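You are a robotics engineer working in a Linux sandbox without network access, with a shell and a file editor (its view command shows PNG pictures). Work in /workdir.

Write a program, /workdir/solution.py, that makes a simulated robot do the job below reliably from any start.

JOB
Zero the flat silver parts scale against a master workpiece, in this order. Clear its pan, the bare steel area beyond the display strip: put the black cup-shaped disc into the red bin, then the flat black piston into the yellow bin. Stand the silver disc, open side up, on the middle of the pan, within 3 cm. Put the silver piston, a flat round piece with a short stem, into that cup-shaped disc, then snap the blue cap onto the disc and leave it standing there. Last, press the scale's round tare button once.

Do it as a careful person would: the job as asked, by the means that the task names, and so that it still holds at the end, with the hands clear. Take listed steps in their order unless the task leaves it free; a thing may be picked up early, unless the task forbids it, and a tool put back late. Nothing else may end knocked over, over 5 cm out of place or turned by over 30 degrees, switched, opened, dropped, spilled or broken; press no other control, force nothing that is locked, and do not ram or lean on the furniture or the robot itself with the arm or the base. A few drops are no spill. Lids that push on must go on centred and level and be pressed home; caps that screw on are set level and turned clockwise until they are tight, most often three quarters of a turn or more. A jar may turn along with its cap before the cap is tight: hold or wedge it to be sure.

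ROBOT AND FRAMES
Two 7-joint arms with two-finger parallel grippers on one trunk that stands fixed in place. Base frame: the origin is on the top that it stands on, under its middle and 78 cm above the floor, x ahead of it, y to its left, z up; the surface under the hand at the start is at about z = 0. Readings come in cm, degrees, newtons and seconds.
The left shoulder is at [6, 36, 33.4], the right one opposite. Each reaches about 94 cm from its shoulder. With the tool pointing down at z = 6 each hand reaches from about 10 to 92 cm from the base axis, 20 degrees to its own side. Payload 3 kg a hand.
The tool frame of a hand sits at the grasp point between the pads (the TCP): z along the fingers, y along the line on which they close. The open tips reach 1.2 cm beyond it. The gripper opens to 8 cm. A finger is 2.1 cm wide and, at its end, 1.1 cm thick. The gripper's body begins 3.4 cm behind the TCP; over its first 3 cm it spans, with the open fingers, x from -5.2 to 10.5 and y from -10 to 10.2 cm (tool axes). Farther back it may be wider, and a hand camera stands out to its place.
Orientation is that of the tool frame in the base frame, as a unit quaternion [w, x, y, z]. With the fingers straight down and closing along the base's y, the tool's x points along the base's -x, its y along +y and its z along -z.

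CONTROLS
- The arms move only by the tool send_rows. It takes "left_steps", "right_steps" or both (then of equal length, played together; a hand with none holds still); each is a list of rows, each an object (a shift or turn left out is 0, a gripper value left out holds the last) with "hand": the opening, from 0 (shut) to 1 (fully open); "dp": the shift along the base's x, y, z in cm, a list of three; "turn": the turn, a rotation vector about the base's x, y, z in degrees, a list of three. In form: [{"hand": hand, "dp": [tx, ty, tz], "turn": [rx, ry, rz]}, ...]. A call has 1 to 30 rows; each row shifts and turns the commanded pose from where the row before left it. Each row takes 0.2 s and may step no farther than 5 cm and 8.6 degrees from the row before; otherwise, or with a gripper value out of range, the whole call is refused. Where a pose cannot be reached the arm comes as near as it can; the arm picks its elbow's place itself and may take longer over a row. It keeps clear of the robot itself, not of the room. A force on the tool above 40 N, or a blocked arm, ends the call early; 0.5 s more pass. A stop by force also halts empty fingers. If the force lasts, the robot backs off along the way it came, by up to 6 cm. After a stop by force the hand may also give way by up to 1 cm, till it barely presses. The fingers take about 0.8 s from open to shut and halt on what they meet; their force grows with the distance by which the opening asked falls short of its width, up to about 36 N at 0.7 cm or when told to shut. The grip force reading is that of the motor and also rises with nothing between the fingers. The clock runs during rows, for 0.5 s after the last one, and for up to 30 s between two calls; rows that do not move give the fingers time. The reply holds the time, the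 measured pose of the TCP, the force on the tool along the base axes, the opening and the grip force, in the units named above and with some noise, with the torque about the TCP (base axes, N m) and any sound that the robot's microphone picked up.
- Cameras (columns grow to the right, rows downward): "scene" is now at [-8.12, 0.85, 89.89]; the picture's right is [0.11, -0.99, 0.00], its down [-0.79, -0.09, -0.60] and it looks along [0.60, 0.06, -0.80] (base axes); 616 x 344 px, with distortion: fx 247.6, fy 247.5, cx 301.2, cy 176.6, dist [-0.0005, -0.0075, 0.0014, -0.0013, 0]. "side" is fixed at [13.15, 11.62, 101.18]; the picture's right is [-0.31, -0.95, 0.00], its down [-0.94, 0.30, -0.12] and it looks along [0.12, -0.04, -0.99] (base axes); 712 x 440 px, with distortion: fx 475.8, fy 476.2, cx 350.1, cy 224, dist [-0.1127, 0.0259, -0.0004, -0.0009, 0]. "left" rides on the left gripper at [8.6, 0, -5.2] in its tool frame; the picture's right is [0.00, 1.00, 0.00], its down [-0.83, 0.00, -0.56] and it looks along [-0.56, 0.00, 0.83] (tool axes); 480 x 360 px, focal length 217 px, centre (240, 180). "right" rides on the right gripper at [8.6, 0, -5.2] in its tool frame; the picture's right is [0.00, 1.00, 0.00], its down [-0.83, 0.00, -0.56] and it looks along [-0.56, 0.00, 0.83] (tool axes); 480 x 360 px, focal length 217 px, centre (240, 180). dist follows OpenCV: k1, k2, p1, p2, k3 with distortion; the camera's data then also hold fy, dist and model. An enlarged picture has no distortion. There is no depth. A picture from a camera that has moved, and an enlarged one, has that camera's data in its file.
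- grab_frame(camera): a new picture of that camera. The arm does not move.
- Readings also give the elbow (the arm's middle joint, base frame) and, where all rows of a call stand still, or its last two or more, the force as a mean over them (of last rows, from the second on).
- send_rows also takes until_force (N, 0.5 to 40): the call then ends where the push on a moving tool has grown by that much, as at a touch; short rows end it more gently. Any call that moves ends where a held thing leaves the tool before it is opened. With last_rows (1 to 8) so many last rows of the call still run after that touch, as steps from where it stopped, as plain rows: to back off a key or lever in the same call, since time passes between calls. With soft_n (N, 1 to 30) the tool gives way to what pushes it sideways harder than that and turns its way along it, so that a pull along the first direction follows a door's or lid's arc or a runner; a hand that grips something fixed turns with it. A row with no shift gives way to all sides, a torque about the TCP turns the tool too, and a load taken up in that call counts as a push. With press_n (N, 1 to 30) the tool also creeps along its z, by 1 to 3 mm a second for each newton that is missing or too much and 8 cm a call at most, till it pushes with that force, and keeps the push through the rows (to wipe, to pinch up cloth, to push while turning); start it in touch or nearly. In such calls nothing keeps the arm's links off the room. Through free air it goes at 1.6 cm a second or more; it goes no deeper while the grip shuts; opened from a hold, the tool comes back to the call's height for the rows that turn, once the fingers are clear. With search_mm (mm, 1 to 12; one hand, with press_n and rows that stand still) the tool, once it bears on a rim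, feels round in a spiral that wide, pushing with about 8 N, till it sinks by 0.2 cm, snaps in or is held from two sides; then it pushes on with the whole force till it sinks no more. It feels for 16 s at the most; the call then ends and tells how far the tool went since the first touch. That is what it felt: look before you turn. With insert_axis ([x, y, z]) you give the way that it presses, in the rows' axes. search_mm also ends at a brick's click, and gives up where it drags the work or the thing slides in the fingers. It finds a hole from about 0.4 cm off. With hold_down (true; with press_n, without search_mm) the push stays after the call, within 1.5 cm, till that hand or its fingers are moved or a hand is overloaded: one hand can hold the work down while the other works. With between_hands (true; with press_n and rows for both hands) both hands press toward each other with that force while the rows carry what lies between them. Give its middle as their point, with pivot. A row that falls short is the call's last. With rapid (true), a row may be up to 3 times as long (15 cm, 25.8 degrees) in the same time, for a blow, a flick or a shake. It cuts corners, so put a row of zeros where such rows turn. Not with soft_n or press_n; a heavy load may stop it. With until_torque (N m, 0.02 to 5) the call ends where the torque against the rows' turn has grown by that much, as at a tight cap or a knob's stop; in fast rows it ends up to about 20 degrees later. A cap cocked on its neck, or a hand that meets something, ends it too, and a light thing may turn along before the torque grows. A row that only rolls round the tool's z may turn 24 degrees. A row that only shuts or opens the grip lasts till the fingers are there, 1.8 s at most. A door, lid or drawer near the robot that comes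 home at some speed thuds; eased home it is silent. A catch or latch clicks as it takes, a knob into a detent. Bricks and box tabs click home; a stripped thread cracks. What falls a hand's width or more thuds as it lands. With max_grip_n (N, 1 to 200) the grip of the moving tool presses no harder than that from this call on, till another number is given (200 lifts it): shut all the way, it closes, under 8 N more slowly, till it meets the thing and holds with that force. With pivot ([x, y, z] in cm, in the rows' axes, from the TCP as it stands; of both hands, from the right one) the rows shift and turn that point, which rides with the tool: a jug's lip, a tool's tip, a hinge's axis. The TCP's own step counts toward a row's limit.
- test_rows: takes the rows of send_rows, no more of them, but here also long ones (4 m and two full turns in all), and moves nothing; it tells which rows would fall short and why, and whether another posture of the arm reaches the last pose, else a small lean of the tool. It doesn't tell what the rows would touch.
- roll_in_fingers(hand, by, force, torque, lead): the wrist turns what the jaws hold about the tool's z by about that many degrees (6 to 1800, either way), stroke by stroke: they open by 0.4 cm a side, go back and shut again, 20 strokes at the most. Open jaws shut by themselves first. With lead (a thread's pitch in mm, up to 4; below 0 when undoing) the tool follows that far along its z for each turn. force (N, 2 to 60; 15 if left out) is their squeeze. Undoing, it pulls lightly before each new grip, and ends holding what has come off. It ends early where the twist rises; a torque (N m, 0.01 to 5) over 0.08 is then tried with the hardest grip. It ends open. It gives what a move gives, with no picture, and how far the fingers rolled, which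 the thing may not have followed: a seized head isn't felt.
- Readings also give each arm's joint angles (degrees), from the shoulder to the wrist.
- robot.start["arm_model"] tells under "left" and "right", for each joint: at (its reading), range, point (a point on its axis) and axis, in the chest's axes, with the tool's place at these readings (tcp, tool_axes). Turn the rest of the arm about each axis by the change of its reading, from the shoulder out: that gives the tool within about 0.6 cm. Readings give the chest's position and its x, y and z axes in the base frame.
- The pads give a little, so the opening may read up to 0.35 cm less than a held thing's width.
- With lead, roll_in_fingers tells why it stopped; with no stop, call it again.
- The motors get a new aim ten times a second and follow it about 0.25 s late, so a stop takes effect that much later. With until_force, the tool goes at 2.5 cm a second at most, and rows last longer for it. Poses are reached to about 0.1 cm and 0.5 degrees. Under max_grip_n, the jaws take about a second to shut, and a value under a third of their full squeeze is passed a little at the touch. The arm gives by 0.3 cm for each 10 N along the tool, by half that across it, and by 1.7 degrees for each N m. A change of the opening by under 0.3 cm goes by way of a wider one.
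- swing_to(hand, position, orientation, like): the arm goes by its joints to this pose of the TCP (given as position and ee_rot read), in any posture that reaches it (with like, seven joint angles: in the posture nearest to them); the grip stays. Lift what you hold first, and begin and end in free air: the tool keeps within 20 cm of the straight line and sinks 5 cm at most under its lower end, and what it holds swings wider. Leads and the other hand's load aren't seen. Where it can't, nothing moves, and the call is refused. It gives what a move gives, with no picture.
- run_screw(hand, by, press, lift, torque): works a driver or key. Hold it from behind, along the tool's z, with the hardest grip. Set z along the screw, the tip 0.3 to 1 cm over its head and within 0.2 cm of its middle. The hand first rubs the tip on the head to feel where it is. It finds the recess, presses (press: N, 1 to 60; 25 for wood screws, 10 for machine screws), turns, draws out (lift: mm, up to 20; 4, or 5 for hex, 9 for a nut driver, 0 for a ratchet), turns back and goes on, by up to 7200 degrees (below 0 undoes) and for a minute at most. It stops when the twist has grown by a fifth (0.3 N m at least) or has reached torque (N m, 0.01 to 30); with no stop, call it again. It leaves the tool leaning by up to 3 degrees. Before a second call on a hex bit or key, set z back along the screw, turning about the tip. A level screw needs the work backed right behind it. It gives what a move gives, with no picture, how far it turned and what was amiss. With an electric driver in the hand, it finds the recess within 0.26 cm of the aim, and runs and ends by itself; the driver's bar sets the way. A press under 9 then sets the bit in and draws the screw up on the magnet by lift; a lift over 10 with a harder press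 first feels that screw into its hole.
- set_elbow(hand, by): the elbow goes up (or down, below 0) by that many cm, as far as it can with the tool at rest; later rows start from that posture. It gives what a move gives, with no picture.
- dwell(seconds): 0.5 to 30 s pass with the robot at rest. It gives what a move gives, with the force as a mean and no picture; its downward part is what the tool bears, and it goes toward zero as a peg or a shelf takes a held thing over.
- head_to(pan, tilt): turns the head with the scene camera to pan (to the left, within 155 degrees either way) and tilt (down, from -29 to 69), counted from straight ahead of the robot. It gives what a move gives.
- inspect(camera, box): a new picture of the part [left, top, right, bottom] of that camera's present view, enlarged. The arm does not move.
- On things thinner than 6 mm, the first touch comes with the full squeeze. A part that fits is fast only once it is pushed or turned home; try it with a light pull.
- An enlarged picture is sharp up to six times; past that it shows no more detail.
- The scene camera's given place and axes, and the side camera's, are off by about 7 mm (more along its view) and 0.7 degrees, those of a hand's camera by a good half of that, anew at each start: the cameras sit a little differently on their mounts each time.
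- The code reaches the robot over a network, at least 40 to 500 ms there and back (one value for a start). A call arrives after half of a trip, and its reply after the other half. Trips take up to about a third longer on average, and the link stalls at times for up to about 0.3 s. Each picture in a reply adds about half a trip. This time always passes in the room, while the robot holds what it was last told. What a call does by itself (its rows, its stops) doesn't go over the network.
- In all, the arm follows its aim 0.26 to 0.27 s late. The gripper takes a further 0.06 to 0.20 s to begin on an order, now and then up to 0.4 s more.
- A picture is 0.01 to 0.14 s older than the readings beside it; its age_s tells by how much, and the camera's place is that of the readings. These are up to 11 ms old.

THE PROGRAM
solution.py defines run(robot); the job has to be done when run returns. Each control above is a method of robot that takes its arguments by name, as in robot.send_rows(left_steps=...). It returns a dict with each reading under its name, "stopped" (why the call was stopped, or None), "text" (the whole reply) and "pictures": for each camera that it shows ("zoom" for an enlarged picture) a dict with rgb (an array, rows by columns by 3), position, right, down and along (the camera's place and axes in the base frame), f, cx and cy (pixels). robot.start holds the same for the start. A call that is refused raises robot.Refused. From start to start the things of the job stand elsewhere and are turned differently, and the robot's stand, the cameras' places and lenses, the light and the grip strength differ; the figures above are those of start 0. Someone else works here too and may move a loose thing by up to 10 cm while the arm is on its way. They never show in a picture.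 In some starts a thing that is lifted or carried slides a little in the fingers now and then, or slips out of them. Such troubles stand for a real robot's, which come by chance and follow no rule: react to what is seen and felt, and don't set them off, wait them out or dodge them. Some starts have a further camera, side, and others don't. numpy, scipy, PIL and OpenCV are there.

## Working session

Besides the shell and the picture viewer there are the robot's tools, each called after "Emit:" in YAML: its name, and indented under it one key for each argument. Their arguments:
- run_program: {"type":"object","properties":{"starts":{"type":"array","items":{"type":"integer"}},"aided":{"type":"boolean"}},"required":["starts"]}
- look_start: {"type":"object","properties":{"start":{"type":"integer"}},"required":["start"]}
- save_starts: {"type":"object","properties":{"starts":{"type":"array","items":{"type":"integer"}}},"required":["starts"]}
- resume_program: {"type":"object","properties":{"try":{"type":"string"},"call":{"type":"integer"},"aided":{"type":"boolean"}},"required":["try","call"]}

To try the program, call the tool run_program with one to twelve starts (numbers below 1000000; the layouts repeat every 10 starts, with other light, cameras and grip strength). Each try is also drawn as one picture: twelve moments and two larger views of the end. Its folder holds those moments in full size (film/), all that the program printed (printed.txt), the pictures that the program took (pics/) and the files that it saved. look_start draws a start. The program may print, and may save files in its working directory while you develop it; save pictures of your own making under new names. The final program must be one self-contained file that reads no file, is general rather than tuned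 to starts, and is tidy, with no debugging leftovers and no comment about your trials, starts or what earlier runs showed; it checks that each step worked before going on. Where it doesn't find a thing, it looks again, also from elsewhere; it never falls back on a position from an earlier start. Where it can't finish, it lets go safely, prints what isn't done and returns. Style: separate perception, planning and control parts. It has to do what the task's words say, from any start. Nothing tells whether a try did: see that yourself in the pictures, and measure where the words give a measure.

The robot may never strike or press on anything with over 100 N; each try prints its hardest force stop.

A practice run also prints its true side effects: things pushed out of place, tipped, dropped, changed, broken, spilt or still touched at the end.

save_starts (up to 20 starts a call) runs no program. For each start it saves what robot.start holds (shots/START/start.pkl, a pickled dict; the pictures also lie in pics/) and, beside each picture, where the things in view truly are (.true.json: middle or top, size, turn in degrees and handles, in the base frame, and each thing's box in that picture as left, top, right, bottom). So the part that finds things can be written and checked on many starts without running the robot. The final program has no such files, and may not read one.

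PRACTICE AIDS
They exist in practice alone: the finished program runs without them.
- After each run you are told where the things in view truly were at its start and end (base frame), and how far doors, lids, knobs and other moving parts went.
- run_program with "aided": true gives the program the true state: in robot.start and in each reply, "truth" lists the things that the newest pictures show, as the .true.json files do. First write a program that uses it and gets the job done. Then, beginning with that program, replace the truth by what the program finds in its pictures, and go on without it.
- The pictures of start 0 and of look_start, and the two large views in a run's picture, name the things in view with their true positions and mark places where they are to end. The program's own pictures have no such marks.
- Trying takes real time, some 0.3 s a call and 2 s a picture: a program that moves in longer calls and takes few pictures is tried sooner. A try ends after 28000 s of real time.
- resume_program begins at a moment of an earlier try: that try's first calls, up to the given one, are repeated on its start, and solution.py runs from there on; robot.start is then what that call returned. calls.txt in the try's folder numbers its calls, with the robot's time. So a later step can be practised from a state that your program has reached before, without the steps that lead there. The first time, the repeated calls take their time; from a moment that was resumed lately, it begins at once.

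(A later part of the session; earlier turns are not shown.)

View /workdir/pics/end076_asm.png

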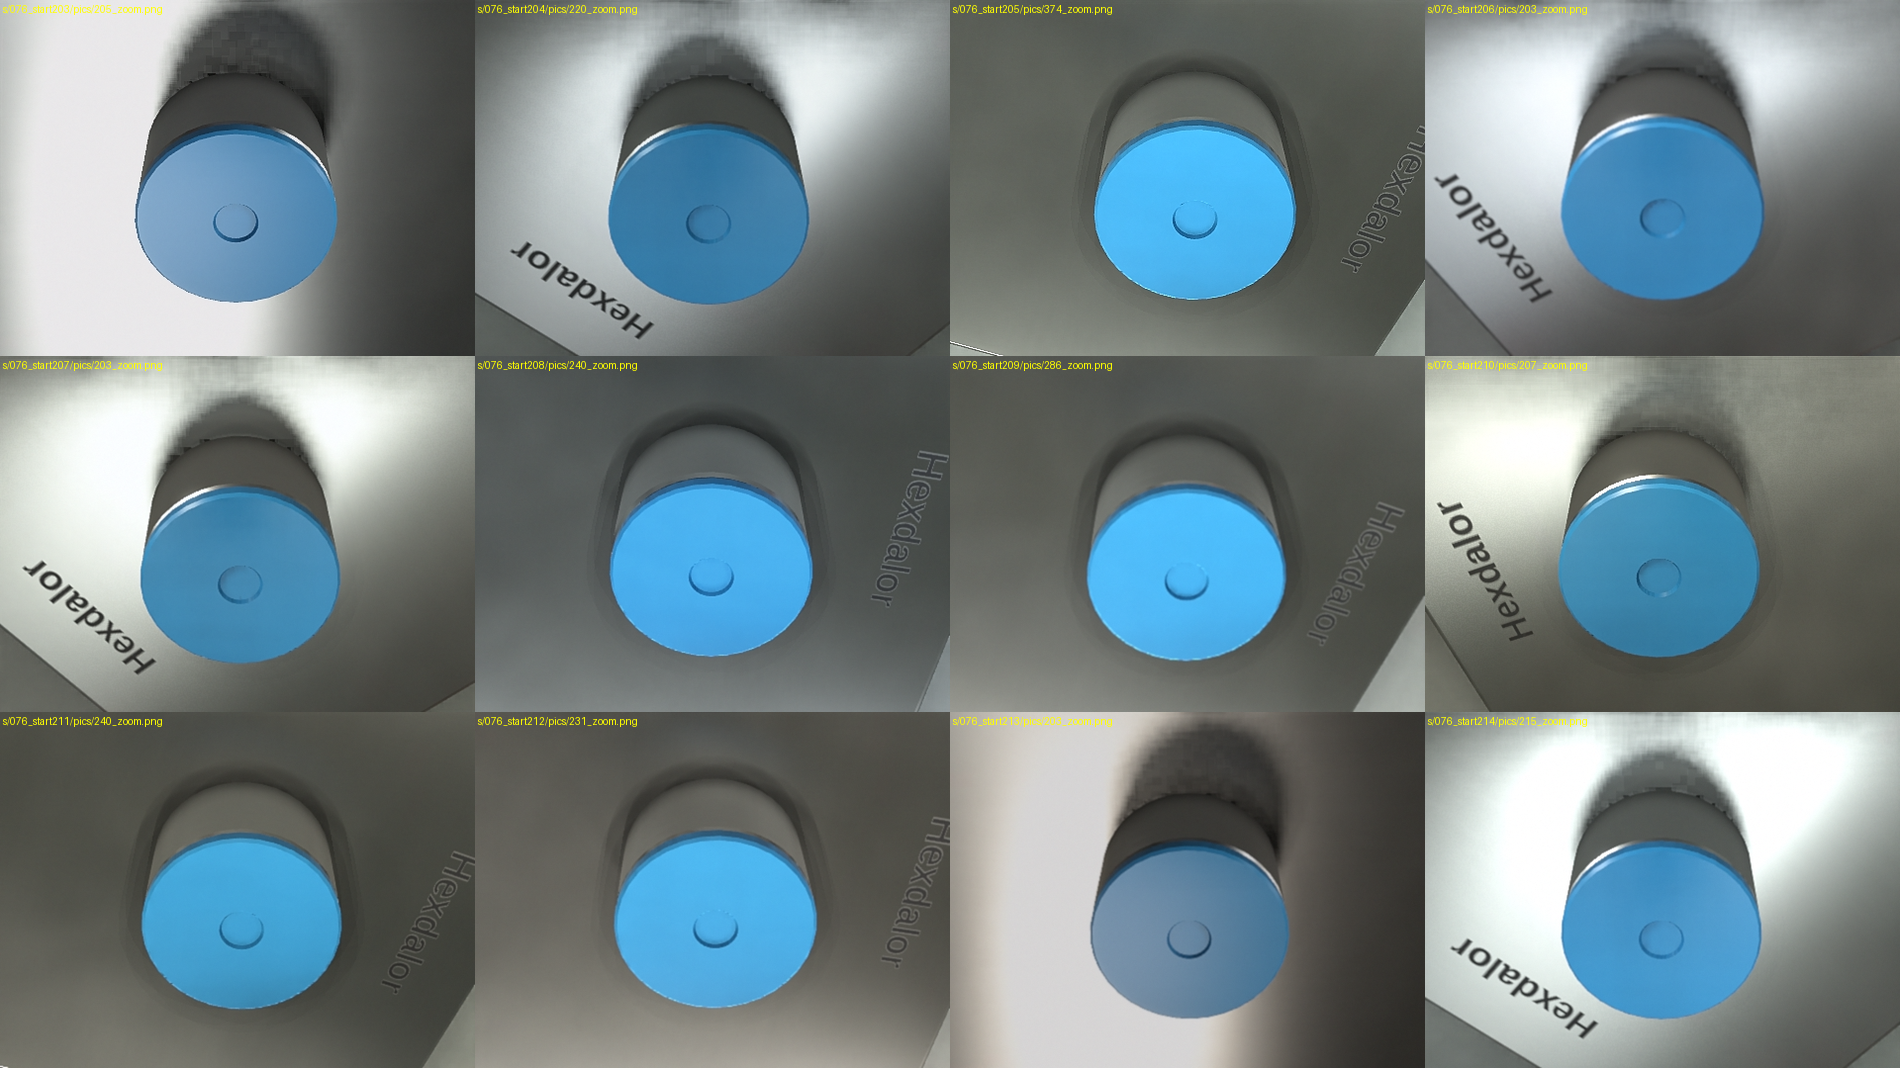

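View /workdir/pics/end076_disp.png

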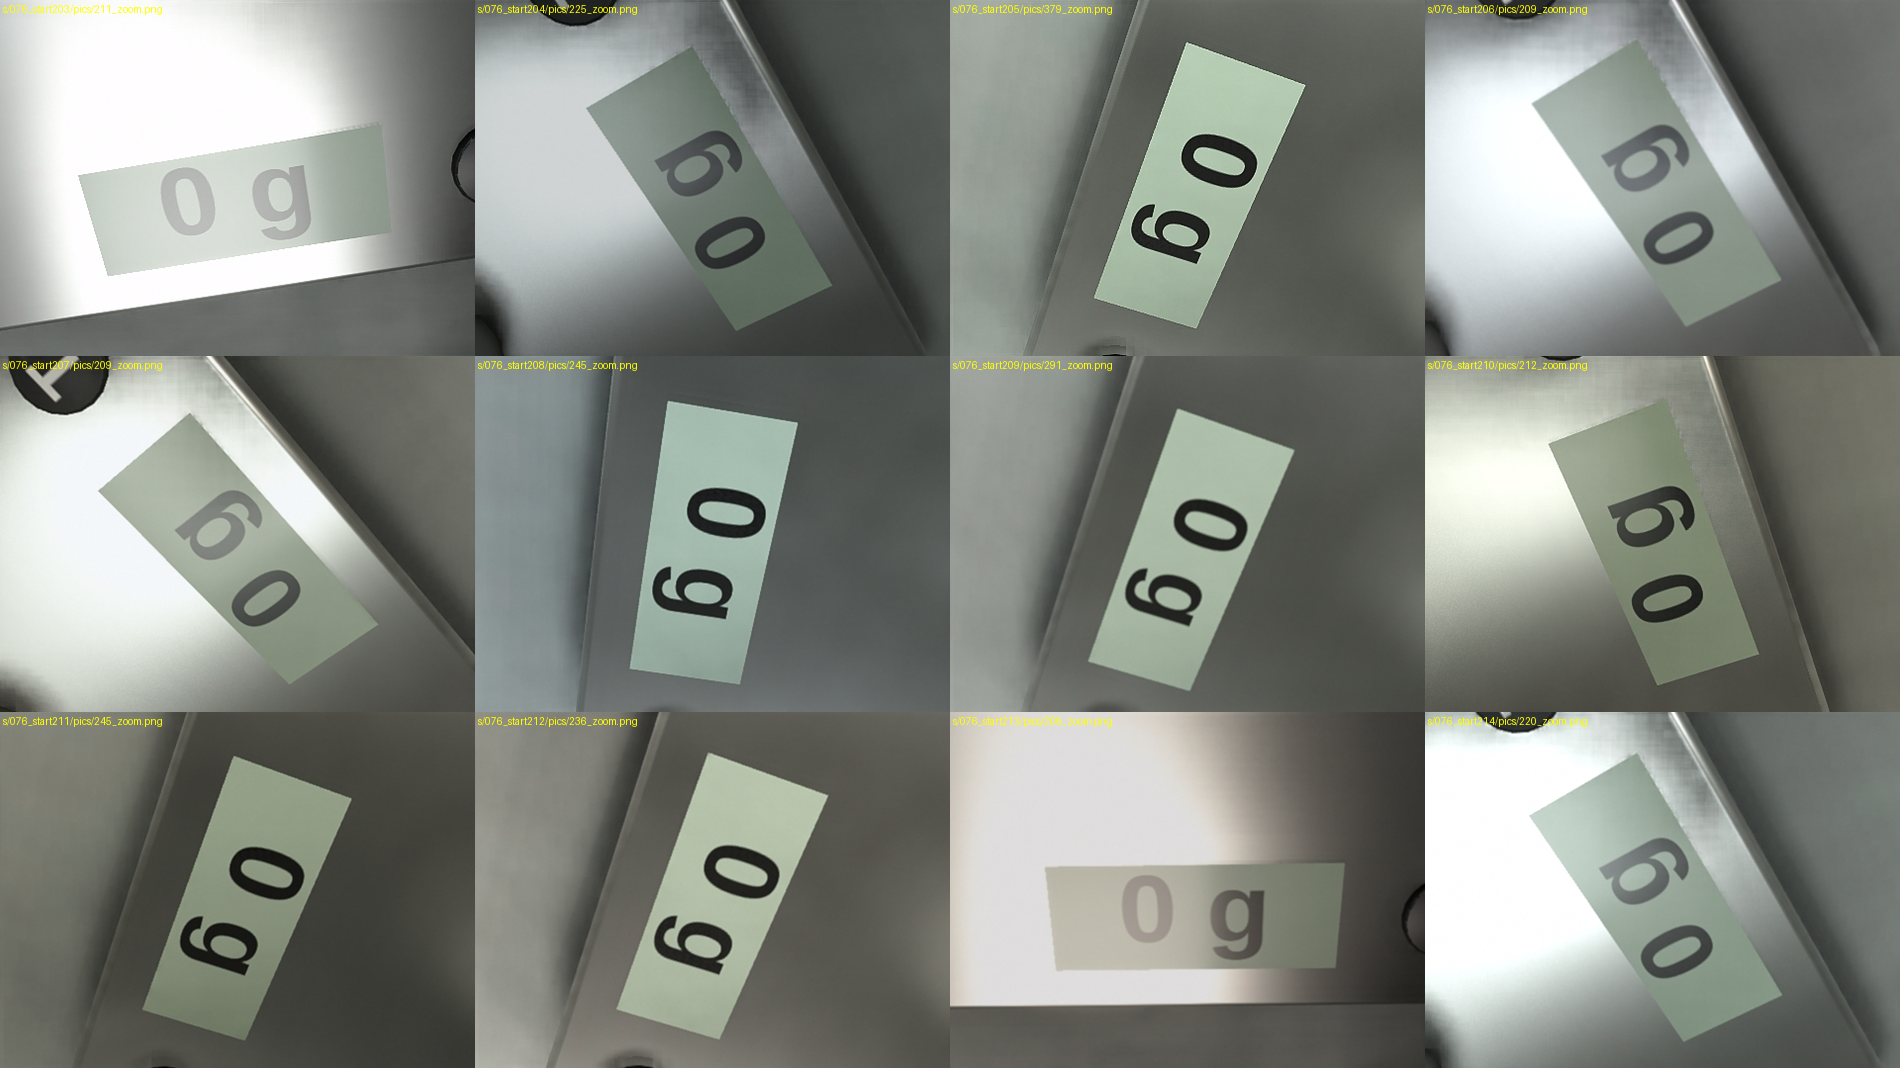

